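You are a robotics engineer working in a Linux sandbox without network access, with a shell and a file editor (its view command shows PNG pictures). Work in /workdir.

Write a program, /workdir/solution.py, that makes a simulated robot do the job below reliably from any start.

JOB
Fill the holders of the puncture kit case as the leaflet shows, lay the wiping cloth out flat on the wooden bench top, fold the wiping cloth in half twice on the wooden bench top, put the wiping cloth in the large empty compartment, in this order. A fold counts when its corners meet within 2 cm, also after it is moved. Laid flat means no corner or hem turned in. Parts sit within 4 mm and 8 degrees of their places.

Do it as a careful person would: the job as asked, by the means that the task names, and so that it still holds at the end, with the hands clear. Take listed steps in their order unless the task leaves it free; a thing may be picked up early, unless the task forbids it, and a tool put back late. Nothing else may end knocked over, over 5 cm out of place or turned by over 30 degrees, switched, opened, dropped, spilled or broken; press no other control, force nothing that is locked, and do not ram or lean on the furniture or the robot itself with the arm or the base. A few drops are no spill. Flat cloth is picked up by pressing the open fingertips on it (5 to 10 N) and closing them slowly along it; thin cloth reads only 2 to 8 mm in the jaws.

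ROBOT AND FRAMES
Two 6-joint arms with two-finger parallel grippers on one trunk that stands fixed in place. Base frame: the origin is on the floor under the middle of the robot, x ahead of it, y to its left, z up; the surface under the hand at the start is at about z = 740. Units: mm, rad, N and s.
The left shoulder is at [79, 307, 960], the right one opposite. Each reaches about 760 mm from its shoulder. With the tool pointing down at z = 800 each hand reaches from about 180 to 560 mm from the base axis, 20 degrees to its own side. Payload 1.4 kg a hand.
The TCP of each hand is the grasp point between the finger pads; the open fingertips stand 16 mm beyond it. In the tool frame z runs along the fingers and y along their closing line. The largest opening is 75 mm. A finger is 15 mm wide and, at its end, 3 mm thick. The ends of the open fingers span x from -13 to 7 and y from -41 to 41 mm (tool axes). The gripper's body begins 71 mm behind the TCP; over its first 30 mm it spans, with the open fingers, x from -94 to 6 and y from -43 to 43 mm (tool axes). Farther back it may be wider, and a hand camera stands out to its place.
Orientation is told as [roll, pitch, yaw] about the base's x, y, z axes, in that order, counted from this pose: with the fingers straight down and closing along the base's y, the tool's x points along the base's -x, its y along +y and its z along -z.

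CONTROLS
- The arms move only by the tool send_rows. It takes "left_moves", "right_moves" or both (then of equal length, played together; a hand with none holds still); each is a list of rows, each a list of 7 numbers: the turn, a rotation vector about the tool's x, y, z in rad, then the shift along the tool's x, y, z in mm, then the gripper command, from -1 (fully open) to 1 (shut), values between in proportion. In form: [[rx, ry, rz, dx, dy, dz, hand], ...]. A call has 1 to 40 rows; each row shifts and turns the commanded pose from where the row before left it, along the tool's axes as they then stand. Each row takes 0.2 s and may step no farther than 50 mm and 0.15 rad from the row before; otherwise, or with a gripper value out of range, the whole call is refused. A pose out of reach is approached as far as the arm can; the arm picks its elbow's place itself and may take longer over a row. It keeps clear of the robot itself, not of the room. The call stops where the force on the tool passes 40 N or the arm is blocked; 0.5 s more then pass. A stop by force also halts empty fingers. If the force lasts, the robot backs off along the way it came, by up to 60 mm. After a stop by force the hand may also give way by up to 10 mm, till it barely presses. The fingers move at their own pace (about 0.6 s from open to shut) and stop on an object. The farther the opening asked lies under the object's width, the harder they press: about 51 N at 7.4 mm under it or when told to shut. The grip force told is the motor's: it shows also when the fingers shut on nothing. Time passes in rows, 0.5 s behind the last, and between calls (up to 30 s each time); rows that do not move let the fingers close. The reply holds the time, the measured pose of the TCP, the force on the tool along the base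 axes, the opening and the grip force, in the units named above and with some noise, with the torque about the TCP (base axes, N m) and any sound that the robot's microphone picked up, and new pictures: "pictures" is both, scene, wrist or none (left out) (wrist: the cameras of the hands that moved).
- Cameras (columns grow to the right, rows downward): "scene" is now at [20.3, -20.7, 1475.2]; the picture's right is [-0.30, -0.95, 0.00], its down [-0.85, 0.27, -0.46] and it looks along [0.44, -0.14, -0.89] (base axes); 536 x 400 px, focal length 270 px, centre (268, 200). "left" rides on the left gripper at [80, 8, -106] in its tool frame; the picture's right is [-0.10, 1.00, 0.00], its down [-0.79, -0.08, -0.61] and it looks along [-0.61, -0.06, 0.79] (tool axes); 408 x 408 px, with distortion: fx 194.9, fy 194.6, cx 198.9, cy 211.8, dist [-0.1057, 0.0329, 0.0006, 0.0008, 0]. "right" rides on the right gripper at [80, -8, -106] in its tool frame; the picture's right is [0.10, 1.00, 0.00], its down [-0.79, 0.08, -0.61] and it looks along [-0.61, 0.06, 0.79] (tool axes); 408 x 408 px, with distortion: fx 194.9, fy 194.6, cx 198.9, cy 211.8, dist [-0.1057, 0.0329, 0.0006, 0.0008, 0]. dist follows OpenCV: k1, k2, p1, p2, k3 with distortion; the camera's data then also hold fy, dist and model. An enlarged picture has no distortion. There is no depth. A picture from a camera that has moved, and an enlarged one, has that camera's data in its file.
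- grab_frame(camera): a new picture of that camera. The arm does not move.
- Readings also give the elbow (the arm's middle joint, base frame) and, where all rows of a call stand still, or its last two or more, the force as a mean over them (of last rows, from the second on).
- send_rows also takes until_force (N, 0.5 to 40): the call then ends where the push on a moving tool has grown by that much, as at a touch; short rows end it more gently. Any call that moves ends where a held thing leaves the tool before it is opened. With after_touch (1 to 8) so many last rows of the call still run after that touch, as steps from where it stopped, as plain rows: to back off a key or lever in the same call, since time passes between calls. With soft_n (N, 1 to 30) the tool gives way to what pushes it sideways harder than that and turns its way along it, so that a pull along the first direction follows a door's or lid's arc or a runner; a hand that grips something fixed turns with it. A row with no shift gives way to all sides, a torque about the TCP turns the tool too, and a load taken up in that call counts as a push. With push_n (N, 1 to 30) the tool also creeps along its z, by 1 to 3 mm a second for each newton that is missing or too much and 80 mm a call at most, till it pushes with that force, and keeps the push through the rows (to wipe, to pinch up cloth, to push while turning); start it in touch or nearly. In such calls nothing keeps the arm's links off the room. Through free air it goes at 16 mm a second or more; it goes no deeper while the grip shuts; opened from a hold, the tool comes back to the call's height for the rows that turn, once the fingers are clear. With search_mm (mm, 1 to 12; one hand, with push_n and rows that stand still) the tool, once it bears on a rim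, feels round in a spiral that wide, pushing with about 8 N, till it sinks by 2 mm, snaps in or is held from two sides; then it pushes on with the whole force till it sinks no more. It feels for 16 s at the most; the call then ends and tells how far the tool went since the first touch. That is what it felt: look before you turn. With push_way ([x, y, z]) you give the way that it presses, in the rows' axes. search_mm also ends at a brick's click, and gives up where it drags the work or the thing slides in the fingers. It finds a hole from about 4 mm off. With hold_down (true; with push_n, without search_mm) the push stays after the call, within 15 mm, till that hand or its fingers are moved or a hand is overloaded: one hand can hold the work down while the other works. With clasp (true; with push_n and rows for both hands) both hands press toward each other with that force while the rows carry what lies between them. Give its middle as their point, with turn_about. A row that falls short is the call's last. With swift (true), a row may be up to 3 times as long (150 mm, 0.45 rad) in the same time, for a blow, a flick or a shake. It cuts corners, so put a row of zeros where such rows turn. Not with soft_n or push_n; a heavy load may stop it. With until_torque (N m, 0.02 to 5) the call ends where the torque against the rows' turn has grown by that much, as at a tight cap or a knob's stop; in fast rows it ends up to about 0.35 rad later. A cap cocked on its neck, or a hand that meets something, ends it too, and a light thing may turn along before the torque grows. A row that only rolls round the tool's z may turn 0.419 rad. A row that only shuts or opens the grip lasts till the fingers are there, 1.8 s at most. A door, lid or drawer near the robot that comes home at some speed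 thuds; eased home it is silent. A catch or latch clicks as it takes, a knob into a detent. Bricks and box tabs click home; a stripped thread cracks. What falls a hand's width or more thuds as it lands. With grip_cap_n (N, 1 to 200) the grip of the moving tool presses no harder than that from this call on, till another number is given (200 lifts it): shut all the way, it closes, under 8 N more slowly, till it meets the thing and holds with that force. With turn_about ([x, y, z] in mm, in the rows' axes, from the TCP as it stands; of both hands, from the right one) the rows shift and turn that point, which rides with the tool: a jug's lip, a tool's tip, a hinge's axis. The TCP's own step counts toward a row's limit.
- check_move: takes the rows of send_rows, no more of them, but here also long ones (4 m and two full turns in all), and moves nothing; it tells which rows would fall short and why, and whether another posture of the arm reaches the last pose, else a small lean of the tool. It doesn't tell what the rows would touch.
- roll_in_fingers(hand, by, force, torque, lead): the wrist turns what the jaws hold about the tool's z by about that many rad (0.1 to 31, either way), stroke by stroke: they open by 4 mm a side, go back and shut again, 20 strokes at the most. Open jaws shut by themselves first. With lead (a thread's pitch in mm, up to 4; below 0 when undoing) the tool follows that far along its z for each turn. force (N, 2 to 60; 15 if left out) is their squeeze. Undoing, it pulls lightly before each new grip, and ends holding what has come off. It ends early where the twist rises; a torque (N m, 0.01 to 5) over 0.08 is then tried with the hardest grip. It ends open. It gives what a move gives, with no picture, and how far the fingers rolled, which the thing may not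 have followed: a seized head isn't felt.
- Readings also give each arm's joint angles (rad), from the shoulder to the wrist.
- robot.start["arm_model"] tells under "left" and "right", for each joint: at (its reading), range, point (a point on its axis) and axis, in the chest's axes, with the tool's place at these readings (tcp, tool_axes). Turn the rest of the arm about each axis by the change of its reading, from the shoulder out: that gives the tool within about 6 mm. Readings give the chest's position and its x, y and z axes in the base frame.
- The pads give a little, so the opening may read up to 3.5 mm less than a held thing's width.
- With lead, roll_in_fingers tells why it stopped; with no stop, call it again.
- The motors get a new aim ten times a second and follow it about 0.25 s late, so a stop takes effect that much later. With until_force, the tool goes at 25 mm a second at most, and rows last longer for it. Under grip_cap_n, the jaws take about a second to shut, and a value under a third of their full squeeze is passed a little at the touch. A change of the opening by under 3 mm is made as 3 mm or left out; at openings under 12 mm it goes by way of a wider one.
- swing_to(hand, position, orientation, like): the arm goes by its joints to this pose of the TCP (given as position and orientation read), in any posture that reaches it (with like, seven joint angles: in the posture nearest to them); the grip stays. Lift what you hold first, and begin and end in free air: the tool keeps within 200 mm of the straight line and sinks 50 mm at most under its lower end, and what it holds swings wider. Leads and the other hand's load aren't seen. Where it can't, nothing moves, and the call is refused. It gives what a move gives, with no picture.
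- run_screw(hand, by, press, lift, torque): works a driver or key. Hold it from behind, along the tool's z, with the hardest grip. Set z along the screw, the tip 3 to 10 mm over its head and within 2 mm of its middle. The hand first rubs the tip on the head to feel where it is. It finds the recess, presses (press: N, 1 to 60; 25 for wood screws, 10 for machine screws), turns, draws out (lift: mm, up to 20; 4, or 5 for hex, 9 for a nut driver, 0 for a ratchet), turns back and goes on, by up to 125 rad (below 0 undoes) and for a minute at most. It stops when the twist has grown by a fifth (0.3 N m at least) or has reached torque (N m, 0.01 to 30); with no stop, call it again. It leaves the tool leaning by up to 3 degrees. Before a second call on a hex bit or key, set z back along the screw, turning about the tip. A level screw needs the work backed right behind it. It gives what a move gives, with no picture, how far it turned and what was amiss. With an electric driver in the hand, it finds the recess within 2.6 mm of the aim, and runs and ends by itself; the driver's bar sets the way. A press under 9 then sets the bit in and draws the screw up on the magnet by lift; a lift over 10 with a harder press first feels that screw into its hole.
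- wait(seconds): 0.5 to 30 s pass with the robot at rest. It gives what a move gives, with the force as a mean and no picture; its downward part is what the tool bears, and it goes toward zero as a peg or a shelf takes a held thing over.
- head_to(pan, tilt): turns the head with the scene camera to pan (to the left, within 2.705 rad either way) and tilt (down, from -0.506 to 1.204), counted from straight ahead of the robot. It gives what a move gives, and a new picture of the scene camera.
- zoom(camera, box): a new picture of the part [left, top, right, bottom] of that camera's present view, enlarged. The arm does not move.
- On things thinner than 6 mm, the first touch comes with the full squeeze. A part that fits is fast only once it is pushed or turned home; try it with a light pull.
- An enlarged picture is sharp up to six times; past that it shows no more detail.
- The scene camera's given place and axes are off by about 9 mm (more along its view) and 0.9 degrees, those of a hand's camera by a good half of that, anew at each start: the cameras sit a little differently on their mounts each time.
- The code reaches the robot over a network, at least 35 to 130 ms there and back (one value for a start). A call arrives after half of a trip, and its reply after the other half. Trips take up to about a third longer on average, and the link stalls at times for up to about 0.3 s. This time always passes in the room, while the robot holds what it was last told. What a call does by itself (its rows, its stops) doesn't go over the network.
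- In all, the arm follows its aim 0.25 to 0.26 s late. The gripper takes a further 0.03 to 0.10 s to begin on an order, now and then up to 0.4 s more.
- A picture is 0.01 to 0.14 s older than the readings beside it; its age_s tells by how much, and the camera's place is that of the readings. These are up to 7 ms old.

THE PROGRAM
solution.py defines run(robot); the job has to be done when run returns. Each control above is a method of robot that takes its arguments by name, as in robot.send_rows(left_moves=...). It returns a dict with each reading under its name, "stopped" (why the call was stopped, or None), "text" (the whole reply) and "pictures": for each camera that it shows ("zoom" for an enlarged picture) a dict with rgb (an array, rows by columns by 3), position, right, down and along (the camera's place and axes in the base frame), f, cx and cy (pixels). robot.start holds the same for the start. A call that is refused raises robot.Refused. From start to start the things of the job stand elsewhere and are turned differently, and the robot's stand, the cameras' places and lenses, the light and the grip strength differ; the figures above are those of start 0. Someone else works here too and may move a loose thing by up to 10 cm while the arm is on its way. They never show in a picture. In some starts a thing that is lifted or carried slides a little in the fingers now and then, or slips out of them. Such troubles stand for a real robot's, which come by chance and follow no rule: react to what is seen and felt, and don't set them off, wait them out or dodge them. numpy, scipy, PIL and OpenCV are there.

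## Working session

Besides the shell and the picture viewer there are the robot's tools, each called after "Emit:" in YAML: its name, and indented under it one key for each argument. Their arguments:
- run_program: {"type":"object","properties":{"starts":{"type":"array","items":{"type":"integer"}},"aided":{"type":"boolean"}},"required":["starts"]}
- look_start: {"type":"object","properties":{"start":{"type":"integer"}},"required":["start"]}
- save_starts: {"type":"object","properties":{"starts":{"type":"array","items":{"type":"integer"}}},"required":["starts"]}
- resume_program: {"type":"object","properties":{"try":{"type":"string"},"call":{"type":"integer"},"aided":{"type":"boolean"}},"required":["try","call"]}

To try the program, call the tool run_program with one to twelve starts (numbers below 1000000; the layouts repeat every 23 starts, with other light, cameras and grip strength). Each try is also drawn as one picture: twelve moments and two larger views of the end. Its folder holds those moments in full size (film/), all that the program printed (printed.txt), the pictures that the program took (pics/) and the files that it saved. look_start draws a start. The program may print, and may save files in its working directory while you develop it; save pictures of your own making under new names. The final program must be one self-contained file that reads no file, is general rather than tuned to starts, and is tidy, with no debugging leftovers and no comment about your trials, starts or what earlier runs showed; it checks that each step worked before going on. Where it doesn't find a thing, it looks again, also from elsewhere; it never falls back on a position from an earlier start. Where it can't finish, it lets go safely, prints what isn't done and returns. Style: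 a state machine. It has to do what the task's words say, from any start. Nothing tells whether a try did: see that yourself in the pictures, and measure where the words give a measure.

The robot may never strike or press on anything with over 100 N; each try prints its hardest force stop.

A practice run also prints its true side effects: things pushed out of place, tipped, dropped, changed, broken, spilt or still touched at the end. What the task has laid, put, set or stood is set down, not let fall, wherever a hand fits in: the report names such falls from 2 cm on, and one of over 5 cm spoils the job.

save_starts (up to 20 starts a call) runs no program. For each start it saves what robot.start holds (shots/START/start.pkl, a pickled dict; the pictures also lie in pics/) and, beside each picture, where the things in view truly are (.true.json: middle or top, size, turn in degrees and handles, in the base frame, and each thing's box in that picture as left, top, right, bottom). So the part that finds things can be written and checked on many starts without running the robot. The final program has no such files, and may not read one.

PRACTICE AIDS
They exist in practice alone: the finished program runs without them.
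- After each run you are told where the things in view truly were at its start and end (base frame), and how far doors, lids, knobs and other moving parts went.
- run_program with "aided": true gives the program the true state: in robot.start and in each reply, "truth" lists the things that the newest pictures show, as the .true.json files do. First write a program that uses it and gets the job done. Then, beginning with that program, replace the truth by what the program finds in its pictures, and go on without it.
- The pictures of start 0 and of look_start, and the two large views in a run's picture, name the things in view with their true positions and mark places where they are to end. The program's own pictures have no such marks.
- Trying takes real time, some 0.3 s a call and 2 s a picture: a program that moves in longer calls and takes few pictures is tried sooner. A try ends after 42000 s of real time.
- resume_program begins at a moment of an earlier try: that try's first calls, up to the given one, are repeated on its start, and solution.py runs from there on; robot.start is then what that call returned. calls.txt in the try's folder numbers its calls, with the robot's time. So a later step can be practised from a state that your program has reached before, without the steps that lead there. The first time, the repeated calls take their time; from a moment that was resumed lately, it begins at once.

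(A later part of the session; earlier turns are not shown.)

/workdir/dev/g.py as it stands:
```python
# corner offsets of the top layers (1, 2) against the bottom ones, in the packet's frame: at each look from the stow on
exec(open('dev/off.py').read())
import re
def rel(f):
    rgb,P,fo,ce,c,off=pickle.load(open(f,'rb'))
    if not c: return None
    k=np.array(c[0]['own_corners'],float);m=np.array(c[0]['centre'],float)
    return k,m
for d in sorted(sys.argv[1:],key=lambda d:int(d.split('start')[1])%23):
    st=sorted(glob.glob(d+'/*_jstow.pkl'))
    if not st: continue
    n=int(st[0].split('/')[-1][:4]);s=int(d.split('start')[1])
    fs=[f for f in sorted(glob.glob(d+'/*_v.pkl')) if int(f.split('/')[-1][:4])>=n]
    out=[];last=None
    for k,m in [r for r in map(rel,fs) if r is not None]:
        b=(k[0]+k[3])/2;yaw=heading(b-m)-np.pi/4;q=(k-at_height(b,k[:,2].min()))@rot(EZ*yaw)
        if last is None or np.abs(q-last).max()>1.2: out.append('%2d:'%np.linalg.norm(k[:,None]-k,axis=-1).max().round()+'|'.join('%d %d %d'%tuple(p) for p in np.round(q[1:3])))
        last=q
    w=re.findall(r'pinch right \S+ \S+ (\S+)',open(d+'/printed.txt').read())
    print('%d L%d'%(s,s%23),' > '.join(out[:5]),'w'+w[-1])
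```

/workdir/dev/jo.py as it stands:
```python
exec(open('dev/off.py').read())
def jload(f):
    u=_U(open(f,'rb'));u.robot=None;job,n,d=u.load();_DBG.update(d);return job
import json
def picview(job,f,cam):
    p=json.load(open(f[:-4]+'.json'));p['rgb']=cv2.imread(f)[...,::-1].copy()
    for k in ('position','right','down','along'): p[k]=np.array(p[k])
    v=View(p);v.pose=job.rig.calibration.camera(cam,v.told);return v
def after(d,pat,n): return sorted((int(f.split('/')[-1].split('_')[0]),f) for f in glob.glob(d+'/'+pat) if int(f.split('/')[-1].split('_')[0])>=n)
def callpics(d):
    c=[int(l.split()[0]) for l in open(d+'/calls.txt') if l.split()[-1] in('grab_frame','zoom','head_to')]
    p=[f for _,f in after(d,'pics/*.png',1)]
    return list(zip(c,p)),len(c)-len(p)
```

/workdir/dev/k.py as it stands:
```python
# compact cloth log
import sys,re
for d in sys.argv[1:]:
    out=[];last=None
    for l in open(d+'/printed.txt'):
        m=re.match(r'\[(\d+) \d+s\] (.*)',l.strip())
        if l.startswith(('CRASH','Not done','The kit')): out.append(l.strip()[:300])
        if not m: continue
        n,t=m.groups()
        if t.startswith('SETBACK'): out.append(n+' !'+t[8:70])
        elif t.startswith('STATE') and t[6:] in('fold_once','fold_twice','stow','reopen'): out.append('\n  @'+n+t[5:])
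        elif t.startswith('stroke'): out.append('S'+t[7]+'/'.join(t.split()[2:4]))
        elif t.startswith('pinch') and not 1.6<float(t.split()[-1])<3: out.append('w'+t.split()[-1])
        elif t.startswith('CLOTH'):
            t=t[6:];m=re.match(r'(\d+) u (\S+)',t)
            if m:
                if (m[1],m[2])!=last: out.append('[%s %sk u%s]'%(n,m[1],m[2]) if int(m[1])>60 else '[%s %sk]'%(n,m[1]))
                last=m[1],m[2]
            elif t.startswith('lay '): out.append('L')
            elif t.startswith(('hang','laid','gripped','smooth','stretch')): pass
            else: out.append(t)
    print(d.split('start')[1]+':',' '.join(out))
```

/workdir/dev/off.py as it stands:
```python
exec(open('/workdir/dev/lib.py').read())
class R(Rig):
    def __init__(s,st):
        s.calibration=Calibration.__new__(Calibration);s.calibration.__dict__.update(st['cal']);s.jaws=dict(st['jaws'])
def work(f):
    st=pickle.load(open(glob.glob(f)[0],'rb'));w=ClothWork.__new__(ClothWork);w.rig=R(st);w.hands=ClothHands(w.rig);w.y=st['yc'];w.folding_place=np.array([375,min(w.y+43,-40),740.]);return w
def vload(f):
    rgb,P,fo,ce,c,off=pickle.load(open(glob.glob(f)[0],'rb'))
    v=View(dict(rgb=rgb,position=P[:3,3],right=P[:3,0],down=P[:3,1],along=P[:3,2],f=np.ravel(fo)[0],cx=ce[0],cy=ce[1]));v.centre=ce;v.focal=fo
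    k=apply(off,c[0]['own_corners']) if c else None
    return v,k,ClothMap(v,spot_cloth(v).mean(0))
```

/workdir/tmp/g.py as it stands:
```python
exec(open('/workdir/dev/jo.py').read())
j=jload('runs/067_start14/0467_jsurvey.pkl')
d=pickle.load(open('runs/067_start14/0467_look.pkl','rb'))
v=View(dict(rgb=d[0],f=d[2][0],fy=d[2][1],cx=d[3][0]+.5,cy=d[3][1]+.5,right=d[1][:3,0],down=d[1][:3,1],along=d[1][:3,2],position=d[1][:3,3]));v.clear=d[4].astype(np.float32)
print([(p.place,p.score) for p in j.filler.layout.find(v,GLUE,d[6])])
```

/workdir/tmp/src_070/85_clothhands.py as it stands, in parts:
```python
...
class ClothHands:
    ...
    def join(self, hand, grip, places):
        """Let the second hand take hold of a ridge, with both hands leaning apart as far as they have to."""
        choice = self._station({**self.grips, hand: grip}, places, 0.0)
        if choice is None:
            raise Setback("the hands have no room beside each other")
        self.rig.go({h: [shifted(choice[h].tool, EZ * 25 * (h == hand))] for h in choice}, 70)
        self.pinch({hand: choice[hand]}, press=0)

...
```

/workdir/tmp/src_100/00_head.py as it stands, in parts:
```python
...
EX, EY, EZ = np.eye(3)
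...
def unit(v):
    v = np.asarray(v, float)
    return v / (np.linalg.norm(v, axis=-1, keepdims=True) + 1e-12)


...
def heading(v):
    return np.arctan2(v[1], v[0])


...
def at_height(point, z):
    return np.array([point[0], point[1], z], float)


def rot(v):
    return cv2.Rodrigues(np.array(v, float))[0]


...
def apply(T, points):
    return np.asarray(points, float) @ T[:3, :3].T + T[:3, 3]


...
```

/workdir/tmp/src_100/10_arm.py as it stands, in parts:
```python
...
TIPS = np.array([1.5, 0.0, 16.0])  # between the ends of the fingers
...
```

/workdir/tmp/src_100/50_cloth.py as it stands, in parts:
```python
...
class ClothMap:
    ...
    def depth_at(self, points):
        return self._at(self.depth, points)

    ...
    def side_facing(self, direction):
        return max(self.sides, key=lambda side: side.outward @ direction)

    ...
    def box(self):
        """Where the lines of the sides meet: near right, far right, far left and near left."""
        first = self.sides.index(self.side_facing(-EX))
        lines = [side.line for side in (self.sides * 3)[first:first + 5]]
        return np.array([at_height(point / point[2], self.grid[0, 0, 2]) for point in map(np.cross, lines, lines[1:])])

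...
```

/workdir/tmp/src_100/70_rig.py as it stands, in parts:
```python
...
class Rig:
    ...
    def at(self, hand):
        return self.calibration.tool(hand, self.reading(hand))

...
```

Emit:
run_program:
  starts: [115,116,117,120,124,126,127,129,133,134,136,137]
  aided: true

```text
start 115: the program ran to its end; ended at 303 s after 226 calls; force stops 0; side effects: none; picture: runs/101_start115/film.png
truly, at the start (base frame, mm): puncture kit case middle [422.0, -237.0, 751.0], turned -80.0 degrees; tyre lever middle [430.0, 115.0, 754.0], turned -154.0 degrees; tyre lever middle [375.0, 1.0, 755.0], turned -99.0 degrees; gas cartridge middle [381.0, 44.0, 760.0], turned -99.0 degrees; gas cartridge middle [368.0, -45.0, 760.0], turned -99.0 degrees; patch tin middle [240.0, -18.0, 760.0], turned -99.0 degrees; spoke key middle [251.0, 51.0, 757.0], turned -99.0 degrees; glue bottle middle [305.0, 110.0, 775.0], turned -87.0 degrees; wiping cloth middle [620.0, 58.0, 755.0], its own corners [[685.0, 81.0, 741.0], [686.0, 8.0, 741.0], [523.0, 1.0, 743.0], [595.0, 186.0, 741.0]], 31% lying open; large empty compartment top [516.0, -221.0, 744.0], turned -80.0 degrees; torch middle [439.0, 594.0, 970.0], turned 1.0 degrees; puncture parts board middle [319.0, 31.0, 746.0], turned -99.0 degrees
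truly, at the end (base frame, mm): puncture kit case middle [411.0, -650.0, 751.0], turned -79.0 degrees; tyre lever middle [430.0, 115.0, 754.0], turned -154.0 degrees; tyre lever middle [375.0, 1.0, 755.0], turned -99.0 degrees; gas cartridge middle [381.0, 44.0, 760.0], turned -99.0 degrees; gas cartridge middle [368.0, -45.0, 760.0], turned -99.0 degrees; patch tin middle [240.0, -18.0, 760.0], turned -99.0 degrees; spoke key middle [251.0, 51.0, 757.0], turned -99.0 degrees; glue bottle middle [305.0, 110.0, 775.0], turned -87.0 degrees; wiping cloth middle [502.0, -628.0, 748.0], its own corners [[548.0, -548.0, 747.0], [544.0, -546.0, 754.0], [551.0, -552.0, 752.0], [548.0, -550.0, 745.0]], 26% lying open; wooden bench top top [590.0, -400.0, 740.0], turned -90.0 degrees; large empty compartment top [505.0, -631.0, 744.0], turned -79.0 degrees

start 116: the program ran to its end; ended at 315 s after 231 calls; force stops 0; side effects: none; picture: runs/101_start116/film.png
truly, at the start (base frame, mm): puncture kit case middle [389.0, -122.0, 751.0], turned 118.0 degrees; tyre lever middle [337.0, 268.0, 755.0], turned -74.0 degrees; tyre lever middle [330.0, 153.0, 755.0], turned -90.0 degrees; gas cartridge middle [330.0, 197.0, 760.0], turned -90.0 degrees; gas cartridge middle [330.0, 107.0, 760.0], turned -90.0 degrees; patch tin middle [200.0, 114.0, 760.0], turned -90.0 degrees; spoke key middle [200.0, 184.0, 757.0], turned -90.0 degrees; glue bottle middle [225.0, 242.0, 775.0], turned -52.0 degrees; wiping cloth middle [610.0, 237.0, 761.0], its own corners [[646.0, 266.0, 741.0], [678.0, 196.0, 741.0], [530.0, 184.0, 741.0], [574.0, 355.0, 741.0]], 32% lying open; wooden bench top top [540.0, -250.0, 740.0], turned -90.0 degrees; large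 empty compartment top [304.0, -167.0, 744.0], turned 118.0 degrees; puncture parts board middle [270.0, 175.0, 746.0], turned -90.0 degrees
truly, at the end (base frame, mm): puncture kit case middle [404.0, -540.0, 751.0], turned 119.0 degrees; tyre lever middle [330.0, 153.0, 755.0], turned -90.0 degrees; gas cartridge middle [330.0, 197.0, 760.0], turned -90.0 degrees; gas cartridge middle [330.0, 107.0, 760.0], turned -90.0 degrees; patch tin middle [200.0, 114.0, 760.0], turned -90.0 degrees; wiping cloth middle [309.0, -585.0, 748.0], its own corners [[325.0, -493.0, 747.0], [318.0, -499.0, 757.0], [335.0, -504.0, 759.0], [326.0, -494.0, 745.0]], 27% lying open; wooden bench top top [540.0, -250.0, 740.0], turned -90.0 degrees; large empty compartment top [320.0, -587.0, 744.0], turned 119.0 degrees; puncture parts board middle [270.0, 175.0, 746.0], turned -90.0 degrees

start 117: the program ran to its end; ended at 290 s after 232 calls; force stops 0; side effects: none; picture: runs/101_start117/film.png
truly, at the start (base frame, mm): puncture kit case middle [339.0, -52.0, 751.0], turned -91.0 degrees; tyre lever middle [395.0, 105.0, 755.0], turned -90.0 degrees; tyre lever middle [330.0, 153.0, 755.0], turned -90.0 degrees; gas cartridge middle [330.0, 197.0, 760.0], turned -90.0 degrees; gas cartridge middle [284.0, 100.0, 760.0], turned -61.0 degrees; patch tin middle [349.0, 258.0, 760.0], turned -45.0 degrees; spoke key middle [248.0, 238.0, 757.0], turned 10.0 degrees; glue bottle middle [182.0, 129.0, 775.0], turned -170.0 degrees; wiping cloth middle [555.0, 296.0, 757.0], its own corners [[578.0, 324.0, 744.0], [626.0, 273.0, 741.0], [494.0, 244.0, 741.0], [462.0, 387.0, 739.0]], 27% lying open; wooden bench top top [540.0, -250.0, 740.0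], turned -90.0 degrees; large empty compartment top [435.0, -54.0, 744.0], turned -91.0 degrees; puncture parts board middle [270.0, 175.0, 746.0], turned -90.0 degrees
truly, at the end (base frame, mm): puncture kit case middle [403.0, -472.0, 751.0], turned -91.0 degrees; tyre lever middle [395.0, 105.0, 755.0], turned -90.0 degrees; tyre lever middle [330.0, 153.0, 755.0], turned -90.0 degrees; gas cartridge middle [330.0, 197.0, 760.0], turned -90.0 degrees; gas cartridge middle [284.0, 100.0, 760.0], turned -61.0 degrees; patch tin middle [349.0, 258.0, 760.0], turned -45.0 degrees; spoke key middle [248.0, 238.0, 757.0], turned 10.0 degrees; glue bottle middle [182.0, 129.0, 775.0], turned -170.0 degrees; wiping cloth middle [489.0, -468.0, 748.0], its own corners [[540.0, -389.0, 747.0], [530.0, -394.0, 758.0], [549.0, -410.0, 757.0], [539.0, -392.0, 745.0]], 27% lying open; wooden bench top top [540.0, -250.0, 740.0], turned -90.0 degrees; large empty compartment top [499.0, -474.0, 744.0], turned -91.0 degrees; puncture parts board middle [270.0, 175.0, 746.0], turned -90.0 degrees

start 120: the program ran to its end; ended at 297 s after 220 calls; force stops 0; side effects: none; picture: runs/101_start120/film.png
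truly, at the start (base frame, mm): puncture kit case middle [438.0, -147.0, 751.0], turned -87.0 degrees; tyre lever middle [327.0, 201.0, 755.0], turned -78.0 degrees; tyre lever middle [369.0, 103.0, 755.0], turned -94.0 degrees; gas cartridge middle [371.0, 147.0, 760.0], turned -94.0 degrees; gas cartridge middle [366.0, 57.0, 760.0], turned -94.0 degrees; patch tin middle [254.0, 51.0, 760.0], turned -81.0 degrees; spoke key middle [264.0, 117.0, 757.0], turned 52.0 degrees; glue bottle middle [227.0, 219.0, 775.0], turned 13.0 degrees; wiping cloth middle [609.0, 244.0, 756.0], its own corners [[634.0, 284.0, 741.0], [673.0, 223.0, 741.0], [537.0, 170.0, 741.0], [514.0, 338.0, 734.0]], 28% lying open; wooden bench top top [590.0, -300.0, 740.0], turned -90.0 degrees; large empty compartment top [533.0, -142.0, 744.0], turned -87.0 degrees; puncture parts board middle [310.0, 129.0, 746.0], turned -94.0 degrees
truly, at the end (base frame, mm): puncture kit case middle [404.0, -527.0, 751.0], turned -87.0 degrees; tyre lever middle [327.0, 201.0, 755.0], turned -78.0 degrees; tyre lever middle [369.0, 103.0, 755.0], turned -94.0 degrees; gas cartridge middle [371.0, 147.0, 760.0], turned -94.0 degrees; gas cartridge middle [366.0, 57.0, 760.0], turned -94.0 degrees; patch tin middle [254.0, 51.0, 760.0], turned -81.0 degrees; spoke key middle [264.0, 117.0, 757.0], turned 52.0 degrees; glue bottle middle [227.0, 219.0, 775.0], turned 13.0 degrees; wiping cloth middle [494.0, -515.0, 748.0], its own corners [[552.0, -441.0, 747.0], [544.0, -442.0, 757.0], [551.0, -449.0, 753.0], [552.0, -444.0, 745.0]], 26% lying open; wooden bench top top [590.0, -300.0, 740.0], turned -90.0 degrees; large empty compartment top [500.0, -522.0, 744.0], turned -87.0 degrees; puncture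 parts board middle [310.0, 129.0, 746.0], turned -94.0 degrees

start 124: the program ran to its end; ended at 274 s after 208 calls; force stops 0; side effects: none; picture: runs/101_start124/film.png
truly, at the start (base frame, mm): puncture kit case middle [404.0, -262.0, 751.0], turned -75.0 degrees; tyre lever middle [338.0, 110.0, 755.0], turned -113.0 degrees; tyre lever middle [380.0, 3.0, 755.0], turned -90.0 degrees; gas cartridge middle [520.0, 53.0, 751.0], turned -37.0 degrees; gas cartridge middle [355.0, -43.0, 760.0], turned 90.0 degrees; patch tin middle [266.0, -28.0, 760.0], turned -91.0 degrees; spoke key middle [451.0, -41.0, 755.0], turned -16.0 degrees; glue bottle middle [238.0, 167.0, 753.0], turned 0.0 degrees; wiping cloth middle [643.0, 116.0, 757.0], its own corners [[665.0, 154.0, 741.0], [726.0, 106.0, 741.0], [583.0, 24.0, 742.0], [556.0, 221.0, 741.0]], 31% lying open; large empty compartment top [497.0, -237.0, 744.0], turned -75.0 degrees; torch middle [439.0, 594.0, 970.0], turned 1.0 degrees; puncture parts board middle [320.0, 25.0, 746.0], turned -90.0 degrees
truly, at the end (base frame, mm): puncture kit case middle [404.0, -657.0, 751.0], turned -72.0 degrees; tyre lever middle [338.0, 110.0, 755.0], turned -113.0 degrees; tyre lever middle [380.0, 3.0, 755.0], turned -90.0 degrees; gas cartridge middle [474.0, 87.0, 751.0], turned -36.0 degrees; gas cartridge middle [355.0, -43.0, 760.0], turned 90.0 degrees; patch tin middle [266.0, -28.0, 760.0], turned -91.0 degrees; spoke key middle [451.0, -41.0, 755.0], turned -16.0 degrees; glue bottle middle [238.0, 167.0, 753.0], turned 0.0 degrees; wiping cloth middle [491.0, -627.0, 747.0], its own corners [[526.0, -539.0, 747.0], [522.0, -539.0, 749.0], [527.0, -546.0, 753.0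], [526.0, -543.0, 745.0]], 26% lying open; wooden bench top top [590.0, -400.0, 740.0], turned -90.0 degrees; large empty compartment top [495.0, -627.0, 744.0], turned -72.0 degrees

start 126: the program ran to its end; ended at 310 s after 246 calls; force stops 0; side effects: none; picture: runs/101_start126/film.png
truly, at the start (base frame, mm): puncture kit case middle [453.0, -28.0, 751.0], turned -99.0 degrees; tyre lever middle [367.0, 325.0, 754.0], turned -34.0 degrees; tyre lever middle [385.0, 202.0, 755.0], turned -93.0 degrees; gas cartridge middle [387.0, 245.0, 760.0], turned -93.0 degrees; gas cartridge middle [383.0, 155.0, 760.0], turned -93.0 degrees; patch tin middle [268.0, 177.0, 760.0], turned 42.0 degrees; spoke key middle [289.0, 240.0, 757.0], turned 93.0 degrees; glue bottle middle [291.0, 293.0, 775.0], turned -9.0 degrees; wiping cloth middle [601.0, 311.0, 757.0], its own corners [[632.0, 347.0, 745.0], [666.0, 295.0, 741.0], [518.0, 282.0, 741.0], [532.0, 416.0, 741.0]], 28% lying open; wooden bench top top [590.0, -200.0, 740.0], turned -90.0 degrees; large empty compartment top [547.0, -44.0, 744.0], turned -99.0 degrees; puncture parts board middle [326.0, 226.0, 746.0], turned -93.0 degrees
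truly, at the end (base frame, mm): puncture kit case middle [409.0, -433.0, 751.0], turned -99.0 degrees; tyre lever middle [367.0, 325.0, 754.0], turned -34.0 degrees; tyre lever middle [385.0, 202.0, 755.0], turned -93.0 degrees; gas cartridge middle [387.0, 245.0, 760.0], turned -93.0 degrees; gas cartridge middle [383.0, 155.0, 760.0], turned -93.0 degrees; patch tin middle [268.0, 177.0, 760.0], turned 42.0 degrees; spoke key middle [289.0, 240.0, 757.0], turned 93.0 degrees; glue bottle middle [291.0, 293.0, 775.0], turned -9.0 degrees; wiping cloth middle [492.0, -441.0, 747.0], its own corners [[563.0, -378.0, 748.0], [555.0, -385.0, 757.0], [560.0, -395.0, 761.0], [562.0, -382.0, 745.0]], 26% lying open; wooden bench top top [590.0, -200.0, 740.0], turned -90.0 degrees; large empty compartment top [504.0, -448.0, 744.0], turned -99.0 degrees; puncture parts board middle [326.0, 226.0, 746.0], turned -93.0 degrees

start 127: the program ran to its end; ended at 311 s after 238 calls; force stops 0; side effects: none; picture: runs/101_start127/film.png
truly, at the start (base frame, mm): puncture kit case middle [449.0, -153.0, 751.0], turned -73.0 degrees; tyre lever middle [380.0, 193.0, 755.0], turned -90.0 degrees; tyre lever middle [380.0, 103.0, 755.0], turned -90.0 degrees; gas cartridge middle [380.0, 147.0, 760.0], turned -90.0 degrees; gas cartridge middle [380.0, 57.0, 760.0], turned -90.0 degrees; patch tin middle [250.0, 64.0, 760.0], turned -90.0 degrees; spoke key middle [250.0, 134.0, 757.0], turned -90.0 degrees; glue bottle middle [257.0, 246.0, 753.0], turned 180.0 degrees; wiping cloth middle [610.0, 206.0, 755.0], its own corners [[632.0, 230.0, 741.0], [674.0, 159.0, 741.0], [527.0, 148.0, 743.0], [554.0, 328.0, 741.0]], 30% lying open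; wooden bench top top [590.0, -300.0, 740.0], turned -90.0 degrees; large empty compartment top [541.0, -125.0, 744.0], turned -73.0 degrees; puncture parts board middle [320.0, 125.0, 746.0], turned -90.0 degrees
truly, at the end (base frame, mm): puncture kit case middle [410.0, -561.0, 751.0], turned -73.0 degrees; tyre lever middle [380.0, 193.0, 755.0], turned -90.0 degrees; tyre lever middle [380.0, 103.0, 755.0], turned -90.0 degrees; gas cartridge middle [380.0, 147.0, 760.0], turned -90.0 degrees; gas cartridge middle [380.0, 57.0, 760.0], turned -90.0 degrees; patch tin middle [250.0, 64.0, 760.0], turned -90.0 degrees; spoke key middle [250.0, 134.0, 757.0], turned -90.0 degrees; glue bottle middle [257.0, 246.0, 753.0], turned 180.0 degrees; wiping cloth middle [496.0, -530.0, 748.0], its own corners [[537.0, -445.0, 748.0], [527.0, -453.0, 757.0], [537.0, -453.0, 757.0], [539.0, -448.0, 745.0]], 27% lying open; wooden bench top top [590.0, -300.0, 740.0], turned -90.0 degrees; large empty compartment top [502.0, -533.0, 744.0], turned -73.0 degrees; puncture parts board middle [320.0, 125.0, 746.0], turned -90.0 degrees

start 129: the program ran to its end; ended at 336 s after 259 calls; force stops 0; side effects: none; picture: runs/101_start129/film.png
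truly, at the start (base frame, mm): puncture kit case middle [474.0, -106.0, 751.0], turned -79.0 degrees; tyre lever middle [464.0, 243.0, 755.0], turned -94.0 degrees; tyre lever middle [458.0, 154.0, 755.0], turned -94.0 degrees; gas cartridge middle [427.0, 200.0, 760.0], turned 79.0 degrees; gas cartridge middle [455.0, 108.0, 760.0], turned -94.0 degrees; patch tin middle [362.0, 126.0, 760.0], turned 83.0 degrees; spoke key middle [330.0, 193.0, 757.0], turned -94.0 degrees; glue bottle middle [318.0, 270.0, 775.0], turned 12.0 degrees; wiping cloth middle [653.0, 198.0, 759.0], its own corners [[687.0, 237.0, 744.0], [715.0, 177.0, 741.0], [569.0, 144.0, 741.0], [565.0, 292.0, 741.0]], 27% lying open; large empty compartment top [568.0, -87.0, 744.0], turned -79.0 degrees; torch middle [489.0, 744.0, 970.0], turned 1.0 degrees; puncture parts board middle [399.0, 179.0, 746.0], turned -94.0 degrees
truly, at the end (base frame, mm): puncture kit case middle [403.0, -498.0, 751.0], turned -78.0 degrees; tyre lever middle [464.0, 243.0, 755.0], turned -94.0 degrees; tyre lever middle [458.0, 154.0, 755.0], turned -94.0 degrees; gas cartridge middle [427.0, 200.0, 760.0], turned 79.0 degrees; gas cartridge middle [455.0, 108.0, 760.0], turned -94.0 degrees; patch tin middle [362.0, 126.0, 760.0], turned 83.0 degrees; spoke key middle [330.0, 193.0, 757.0], turned -94.0 degrees; glue bottle middle [318.0, 270.0, 775.0], turned 12.0 degrees; wiping cloth middle [490.0, -471.0, 748.0], its own corners [[536.0, -390.0, 748.0], [529.0, -400.0, 761.0], [541.0, -404.0, 764.0], [537.0, -391.0, 745.0]], 26% lying open; wooden bench top top [640.0, -250.0, 740.0], turned -90.0 degrees; large empty compartment top [497.0, -478.0, 744.0], turned -78.0 degrees; puncture parts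 board middle [399.0, 179.0, 746.0], turned -94.0 degrees

start 133: the program ran to its end; ended at 339 s after 246 calls; force stops 0; side effects: none; picture: runs/101_start133/film.png
truly, at the start (base frame, mm): puncture kit case middle [446.0, -235.0, 751.0], turned 96.0 degrees; tyre lever middle [417.0, 121.0, 751.0], turned -80.0 degrees; tyre lever middle [401.0, -4.0, 755.0], turned -90.0 degrees; gas cartridge middle [401.0, 40.0, 760.0], turned -90.0 degrees; gas cartridge middle [416.0, -50.0, 760.0], turned -89.0 degrees; patch tin middle [280.0, -66.0, 760.0], turned 153.0 degrees; spoke key middle [314.0, 18.0, 757.0], turned -87.0 degrees; glue bottle middle [291.0, 154.0, 753.0], turned 1.0 degrees; wiping cloth middle [609.0, 126.0, 755.0], its own corners [[681.0, 136.0, 741.0], [662.0, 65.0, 741.0], [499.0, 109.0, 743.0], [626.0, 236.0, 727.0]], 30% lying open; large empty compartment top [350.0, -246.0, 744.0], turned 96.0 degrees; torch middle [439.0, 594.0, 970.0], turned 1.0 degrees; puncture parts board middle [341.0, 18.0, 746.0], turned -90.0 degrees
truly, at the end (base frame, mm): puncture kit case middle [416.0, -649.0, 751.0], turned 99.0 degrees; tyre lever middle [417.0, 121.0, 751.0], turned -80.0 degrees; tyre lever middle [401.0, -4.0, 755.0], turned -90.0 degrees; gas cartridge middle [401.0, 40.0, 760.0], turned -90.0 degrees; gas cartridge middle [416.0, -50.0, 760.0], turned -89.0 degrees; patch tin middle [280.0, -66.0, 760.0], turned 153.0 degrees; spoke key middle [314.0, 18.0, 757.0], turned -87.0 degrees; glue bottle middle [291.0, 154.0, 753.0], turned 1.0 degrees; wiping cloth middle [318.0, -658.0, 747.0], its own corners [[374.0, -581.0, 747.0], [367.0, -582.0, 756.0], [374.0, -590.0, 752.0], [375.0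, -584.0, 745.0]], 26% lying open; wooden bench top top [590.0, -400.0, 740.0], turned -90.0 degrees

start 134: the program ran to its end; ended at 290 s after 206 calls; force stops 0; side effects: none; picture: runs/101_start134/film.png
truly, at the start (base frame, mm): puncture kit case middle [405.0, -140.0, 751.0], turned -102.0 degrees; tyre lever middle [398.0, 186.0, 755.0], turned -89.0 degrees; tyre lever middle [399.0, 96.0, 755.0], turned -89.0 degrees; gas cartridge middle [398.0, 139.0, 760.0], turned -89.0 degrees; gas cartridge middle [399.0, 49.0, 760.0], turned -89.0 degrees; patch tin middle [279.0, 52.0, 760.0], turned 15.0 degrees; spoke key middle [268.0, 125.0, 757.0], turned -89.0 degrees; glue bottle middle [298.0, 195.0, 775.0], turned -83.0 degrees; wiping cloth middle [598.0, 155.0, 759.0], its own corners [[633.0, 175.0, 741.0], [656.0, 104.0, 741.0], [521.0, 88.0, 744.0], [564.0, 282.0, 741.0]], 30% lying open; wooden bench top top [590.0, -300.0, 740.0], turned -90.0 degrees; large empty compartment top [499.0, -160.0, 744.0], turned -102.0 degrees; puncture parts board middle [339.0, 117.0, 746.0], turned -89.0 degrees
truly, at the end (base frame, mm): puncture kit case middle [400.0, -558.0, 751.0], turned -102.0 degrees; tyre lever middle [398.0, 186.0, 755.0], turned -89.0 degrees; tyre lever middle [399.0, 96.0, 755.0], turned -89.0 degrees; gas cartridge middle [398.0, 139.0, 760.0], turned -89.0 degrees; gas cartridge middle [399.0, 49.0, 760.0], turned -89.0 degrees; patch tin middle [279.0, 52.0, 760.0], turned 15.0 degrees; spoke key middle [268.0, 125.0, 757.0], turned -89.0 degrees; glue bottle middle [298.0, 195.0, 775.0], turned -83.0 degrees; wiping cloth middle [489.0, -565.0, 748.0], its own corners [[561.0, -507.0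, 747.0], [552.0, -508.0, 757.0], [564.0, -516.0, 751.0], [560.0, -510.0, 745.0]], 26% lying open; wooden bench top top [590.0, -300.0, 740.0], turned -90.0 degrees; large empty compartment top [494.0, -578.0, 744.0], turned -102.0 degrees; puncture parts board middle [339.0, 117.0, 746.0], turned -89.0 degrees

start 136: the program ran to its end; ended at 271 s after 207 calls; force stops 0; side effects: none; picture: runs/101_start136/film.png
truly, at the start (base frame, mm): puncture kit case middle [356.0, -215.0, 751.0], turned -87.0 degrees; tyre lever middle [309.0, 179.0, 754.0], turned 17.0 degrees; tyre lever middle [309.0, 54.0, 755.0], turned -95.0 degrees; gas cartridge middle [313.0, 97.0, 760.0], turned -95.0 degrees; gas cartridge middle [338.0, 3.0, 760.0], turned -101.0 degrees; patch tin middle [177.0, 26.0, 760.0], turned -95.0 degrees; spoke key middle [198.0, 103.0, 757.0], turned 41.0 degrees; glue bottle middle [225.0, 152.0, 775.0], turned -173.0 degrees; wiping cloth middle [576.0, 206.0, 759.0], its own corners [[622.0, 229.0, 741.0], [639.0, 157.0, 741.0], [488.0, 156.0, 744.0], [541.0, 276.0, 692.0]], 26% lying open; wooden bench top top [540.0, -350.0, 740.0], turned -90.0 degrees; large empty compartment top [452.0, -210.0, 744.0], turned -87.0 degrees; puncture parts board middle [251.0, 80.0, 746.0], turned -95.0 degrees
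truly, at the end (base frame, mm): puncture kit case middle [405.0, -579.0, 751.0], turned -87.0 degrees; tyre lever middle [309.0, 179.0, 754.0], turned 17.0 degrees; tyre lever middle [309.0, 54.0, 755.0], turned -95.0 degrees; gas cartridge middle [313.0, 97.0, 760.0], turned -95.0 degrees; gas cartridge middle [338.0, 3.0, 760.0], turned -101.0 degrees; patch tin middle [177.0, 26.0, 760.0], turned -95.0 degrees; spoke key middle [198.0, 103.0, 757.0], turned 41.0 degrees; glue bottle middle [225.0, 152.0, 775.0], turned -173.0 degrees; wiping cloth middle [499.0, -568.0, 748.0], its own corners [[554.0, -492.0, 747.0], [547.0, -495.0, 757.0], [558.0, -499.0, 754.0], [554.0, -495.0, 745.0]], 27% lying open; wooden bench top top [540.0, -350.0, 740.0], turned -90.0 degrees; large empty compartment top [501.0, -574.0, 744.0], turned -87.0 degrees

start 137: the program ran to its end; ended at 280 s after 206 calls; force stops 0; side effects: none; picture: runs/101_start137/film.png
truly, at the start (base frame, mm): puncture kit case middle [432.0, 53.0, 751.0], turned -95.0 degrees; tyre lever middle [376.0, 385.0, 755.0], turned -91.0 degrees; tyre lever middle [374.0, 295.0, 755.0], turned -91.0 degrees; gas cartridge middle [375.0, 338.0, 760.0], turned -91.0 degrees; gas cartridge middle [373.0, 248.0, 760.0], turned -91.0 degrees; patch tin middle [268.0, 251.0, 760.0], turned -46.0 degrees; spoke key middle [236.0, 325.0, 757.0], turned -61.0 degrees; glue bottle middle [286.0, 395.0, 775.0], turned -111.0 degrees; wiping cloth middle [595.0, 408.0, 756.0], its own corners [[633.0, 449.0, 741.0], [672.0, 394.0, 741.0], [527.0, 317.0, 741.0], [534.0, 515.0, 741.0]], 30% lying open; wooden bench top top [590.0, -100.0, 740.0], turned -90.0 degrees; large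 empty compartment top [528.0, 44.0, 744.0], turned -95.0 degrees; puncture parts board middle [314.0, 318.0, 746.0], turned -91.0 degrees
truly, at the end (base frame, mm): puncture kit case middle [400.0, -398.0, 751.0], turned -95.0 degrees; tyre lever middle [376.0, 385.0, 755.0], turned -91.0 degrees; tyre lever middle [374.0, 295.0, 755.0], turned -91.0 degrees; gas cartridge middle [375.0, 338.0, 760.0], turned -91.0 degrees; gas cartridge middle [373.0, 248.0, 760.0], turned -91.0 degrees; patch tin middle [268.0, 251.0, 760.0], turned -46.0 degrees; spoke key middle [236.0, 325.0, 757.0], turned -61.0 degrees; glue bottle middle [286.0, 395.0, 775.0], turned -111.0 degrees; wiping cloth middle [489.0, -401.0, 747.0], its own corners [[555.0, -335.0, 747.0], [551.0, -335.0, 756.0], [555.0, -344.0, 752.0], [554.0, -337.0, 745.0]], 26% lying open; wooden bench top top [590.0, -100.0, 740.0], turned -90.0 degrees; large empty compartment top [496.0, -407.0, 744.0], turned -95.0 degrees; puncture parts board middle [314.0, 318.0, 746.0], turned -91.0 degrees
```

```bash
cd /workdir; python3 dev/g.py runs/101*; python3 dev/k.py runs/101* | grep -v "^ *@.*\(stow\|fold_twice\)" | cut -c1-250; grep -h "slide step" runs/101*/printed.txt | wc -l
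```

```text
115 L0 12:1 7 5|8 5 6 > 12:1 6 6|7 4 7 > 11:-3 4 10|2 -4 7 w8.6
116 L1 15:-5 6 11|3 3 14 > 19:-9 0 12|2 -14 14 w8.0
117 L2 16:-5 4 11|2 1 15 > 15:-7 1 12|1 -3 15 > 22:-10 -1 12|0 -16 15 > 25:-10 -1 13|5 -21 12 w8.1
120 L5 15:-3 7 9|2 7 12 > 13:-4 5 10|2 2 11 > 15:-8 1 12|-2 -5 8 w8.0
124 L9  8:-2 4 4|3 1 6 >  9:-4 4 4|-2 -4 8 >  9:-3 3 4|-1 -5 8 w8.6
126 L11 16:-1 -7 11|4 -6 15 > 17:-2 -7 11|3 -8 15 > 22:-7 -6 12|-1 -15 16 w8.6
127 L12 19:-7 0 11|0 7 17 > 17:-8 -1 11|0 2 16 > 18:-12 -3 12|-4 -6 12 w8.4
129 L14 20:-3 -1 13|6 -4 19 > 22:-4 -4 14|5 -7 20 > 25:-9 -8 16|0 -15 20 w8.6
133 L18 11:-2 6 6|4 4 7 > 12:-2 5 8|4 3 9 > 14:-7 2 11|-2 -7 7 w8.6
134 L19 17:-4 7 9|3 8 13 > 13:-4 5 10|4 3 11 > 17:-9 0 13|4 -8 6 w8.7
136 L21 16:-2 5 9|3 7 13 > 15:-3 4 10|4 4 13 > 14:-7 1 12|3 -6 9 w8.3
137 L22 14:0 7 7|2 9 9 > 12:0 7 7|2 7 9 > 12:-4 1 11|1 -8 7 w8.0
115: [58 25k] Sr9/9 [72 45k] Sr6/6 [87 58k] Sb2/2 [108 71k u1.5] Sb2/2 [129 74k u0.8] 
  @129 fold_once [161 37k] pairs 1 -2 -2|-3 0 -4 sides 137 277 140 269 
116: [58 26k] Sl7/9 [73 47k] Sr9/9 [87 58k] Sr6/6 [100 60k] Sb2/2 [120 75k u1.3] Sl2/2 [134 75k u1.2] 
  @134 fold_once [166 38k] pairs 0 -4 -3|-2 -2 -4 sides 135 276 142 277 
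117: [58 21k] Sl8/9 [72 53k] Sr9/9 [86 56k] Sr6/6 Sb2/2 [120 70k u3.0] Sr2/2 [134 75k u1.2] 
  @134 fold_once [165 37k] pairs -1 -3 -3|-3 -4 -2 sides 132 275 145 271 
120: [58 21k] Sl7/9 [72 45k] Sr9/9 [87 47k] Sr6/6 [101 59k] Sb2/2 [123 74k u0.7] 
  @123 fold_once [155 37k] pairs -2 -15 -1|-2 -3 -4 sides 135 278 140 267 
124: [58 23k] Sr9/9 [72 59k] Sr6/6 [87 59k] Sb2/2 [113 73k u0.9] 
  @113 fold_once [144 37k] pairs -2 -3 -6|-2 -3 -4 sides 135 278 138 262 
126: [58 23k] Sl8/9 [72 45k] Sr9/9 [89 47k] Sr6/6 [104 57k] Sb2/2 [131 74k u1.3] Sr2/2 [145 74k u1.1] 
  @145 fold_once [178 36k] pairs 2 -5 -4|-1 -4 -3 sides 132 276 140 265 
127: [58 23k] Sl6/9 [72 45k] Sr9/9 [88 49k] Sr6/6 [104 57k] Sb2/2 [125 74k u1.5] Sr2/2 [140 75k u1.4] 
  @140 fold_once [174 37k] pairs 4 -13 -2|-1 -3 -4 sides 134 279 142 267 
129: [58 21k] Sl5/9 [72 39k] Sr9/9 [86 46k] Sr6/6 [101 55k] Sb2/2 [122 70k u1.7] Sb2/2 [143 73k u1.6] Sb2/2 [163 74k u1.1] 
  @163 fold_once [166 74k u1.0] [194 37k] pairs 3 -6 -3|-1 2 -3 sides 135 275 142 270 
133: [60 22k] Sr9/9 [75 39k] Sr6/6 [89 49k] Sb2/2 [109 61k u4.4] Sb2/2 [132 61k u4.2] Sr2/2 [147 74k u0.7] 
  @147 fold_once [150 74k u0.6] [180 37k] pairs -2 -8 -1|2 -5 -4 sides 135 279 139 273 
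134: [58 24k] Sr9/9 [73 46k] Sr6/6 [87 61k u7.1] Sb2/2 [108 74k u1.1] 
  @108 fold_once [140 37k] pairs -3 -10 -1|-1 -3 -4 sides 136 279 140 264 
136: [58 20k] Sr9/9 [72 59k] Sr6/6 [86 61k u6.0] Sb2/2 [106 75k u1.0] 
  @106 fold_once [139 37k] pairs -2 -7 -2|-2 -2 -3 sides 132 278 142 270 
137: [58 24k] Sl9/9 [72 48k] Sr6/6 [86 57k] Sb2/2 [106 74k u1.1] 
  @106 fold_once [139 37k] pairs -1 -7 -1|-2 -3 -4 sides 132 276 144 273 
24
```

```bash
cd /workdir; sed -n '/^def trace_swing/,$p' dev/debug.py | head -8; cat > tmp/c5.py <<'E'
exec(open('/workdir/dev/jo.py').read())
for d in sorted(sys.argv[1:],key=lambda d:int(d.split('start')[1])%23):
    s=int(d.split('start')[1])
    n0=after(d,'*_jfold_once.pkl',0)[0][0];_,k0,m0=vload(after(d,'*_v.pkl',n0)[0][1]);bl=-m0.depth_at(m0.box)
    n,f=after(d,'*_jfold_twice.pkl',0)[0];job=jload(f)
    v,k,m=vload(after(d,'*_v.pkl',n)[0][1])
    left,right=m.side_facing(-EX).ends;al=unit(m.box[2]-m.box[1]);inw=np.cross(al,EZ)
    st=at_height(apply(job.rig.at('right'),TIPS),left[2]);end=left-al*6+inw*13
    fr,fl=m.side_facing(EX).ends;u=unit(end-st);mid=(st+end)/2
    ref=lambda p:p-2*u*((p-mid)@u)
    F=lambda p:'%3d %3d'%(round(p@inw),round(p@al))
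    n2=after(d,'*_jstow.pkl',0)[0][0];out=[]
    for f in (after(d,'*_v.pkl',n2)[0][1],[f for _,f in after(d,'*_v.pkl',after(d,'*_jsettle.pkl',0)[0][0])][0]):
        c=pickle.load(open(f,'rb'))[4][0];kk=np.array(c['own_corners'],float);b=(kk[0]+kk[3])/2;q=(kk-b)@rot(EZ*(heading(b-c['centre'])-np.pi/4));out.append('%3d %3d|%3d %3d'%tuple(q[1:3,:2].round().ravel()))
    print('%3d L%-2d'%(s,s%23),'bl %2d %2d'%tuple(bl[:2]),'pred',F(ref(fr)-fl),'truepred',F(ref(k[2])-(k[0]+k[3])/2),' :',' > '.join(out))
E
python3 tmp/c5.py runs/101* runs/100_start{94,97,101,103,106,109,111,112,113,114}
```

```text
def trace_swing(w,cloth,start):
    rig=w.rig
    if _tc() is None: return
    trace('CLOTH held %d %d'%tuple((start-cloth.box[0])[:2]))
    if not V.get('swing'): return
    k0=_tc()[0];old=ClothHands.carry
    if V['swing']>1:
        rig.jaws['left']=75.0;rig.travel('left',tips_pose([k0[0]+25,k0[1]+130,790],-1.75,0.5));rig.look('left')
115 L0  bl  2  4 pred   6   3 truepred   7   4  :   1   7|  8   5 >  -3   4|  2  -4
116 L1  bl  5  8 pred  -1   7 truepred  -1   9  :  -5   6|  3   3 >  -9   0|  2 -14
117 L2  bl  8  7 pred   0   3 truepred  -2   9  :  -5   4|  2   1 > -10  -1|  0 -16
 94 L2  bl  8  4 pred   0   2 truepred  -4   8  :   0  -2|  4  -3 >  -7  -7|  2 -15
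120 L5  bl  2  4 pred  -4  10 truepred  -2  14  :  -3   7|  2   7 >  -8   1| -2  -5
 97 L5  bl  1  5 pred  -3  10 truepred   2  11  :   4   6|  7   6 >   2   2|  4   1
124 L9  bl  2  2 pred   4   7 truepred   0   8  :  -2   4|  3   1 >  -4   4| -2  -4
101 L9  bl  0  3 pred  -1  14 truepred   0  12  :   0   7|  5   3 >  -2   6|  2  -6
126 L11 bl 11  6 pred -13  10 truepred -14  15  :  -1  -7|  4  -6 >  -7  -6| -1 -15
103 L11 bl 10 10 pred  -6   4 truepred -15  12  :  -3  -2|  1  -2 >  -9  -4| -2 -16
127 L12 bl  3  6 pred  -4  11 truepred  -2  13  :  -7   0|  0   7 > -12  -3| -4  -6
129 L14 bl  5  8 pred   0   3 truepred   2   6  :  -3  -1|  6  -4 >  -9  -8|  0 -15
106 L14 bl  9  8 pred   4   0 truepred  -1   8  :  -5   0|  3   2 > -12  -7|  0 -12
109 L17 bl  2  2 pred  -3  10 truepred  -2  13  :   2   5|  7   6 >   0   4|  4   3
133 L18 bl  2  3 pred  -4   8 truepred  -1  11  :  -2   6|  4   4 >  -7   2| -2  -7
134 L19 bl  2  6 pred   0   7 truepred   1  11  :  -4   7|  3   8 >  -9   0|  4  -8
111 L19 bl  0  7 pred  -2  11 truepred  -1  14  :   0   5|  5   8 >  -9   1| -6  -8
112 L20 bl  1  3 pred  -4  11 truepred   0  13  :  -1   5|  5   4 >  -4   3|  1  -7
136 L21 bl -1  6 pred  -4  10 truepred  -4  14  :  -2   5|  3   7 >  -7   1|  3  -6
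113 L21 bl  3  6 pred  -6   6 truepred  -4   9  :  -5   2|  0   3 >  -9  -1|  1 -12
137 L22 bl  2  5 pred  -5  13 truepred  -4  16  :   0   7|  2   9 >  -4   1|  1  -8
114 L22 bl  0  5 pred  -4  12 truepred  -3  16  :   0   5|  5   7 >  -4   2|  4 -12
```

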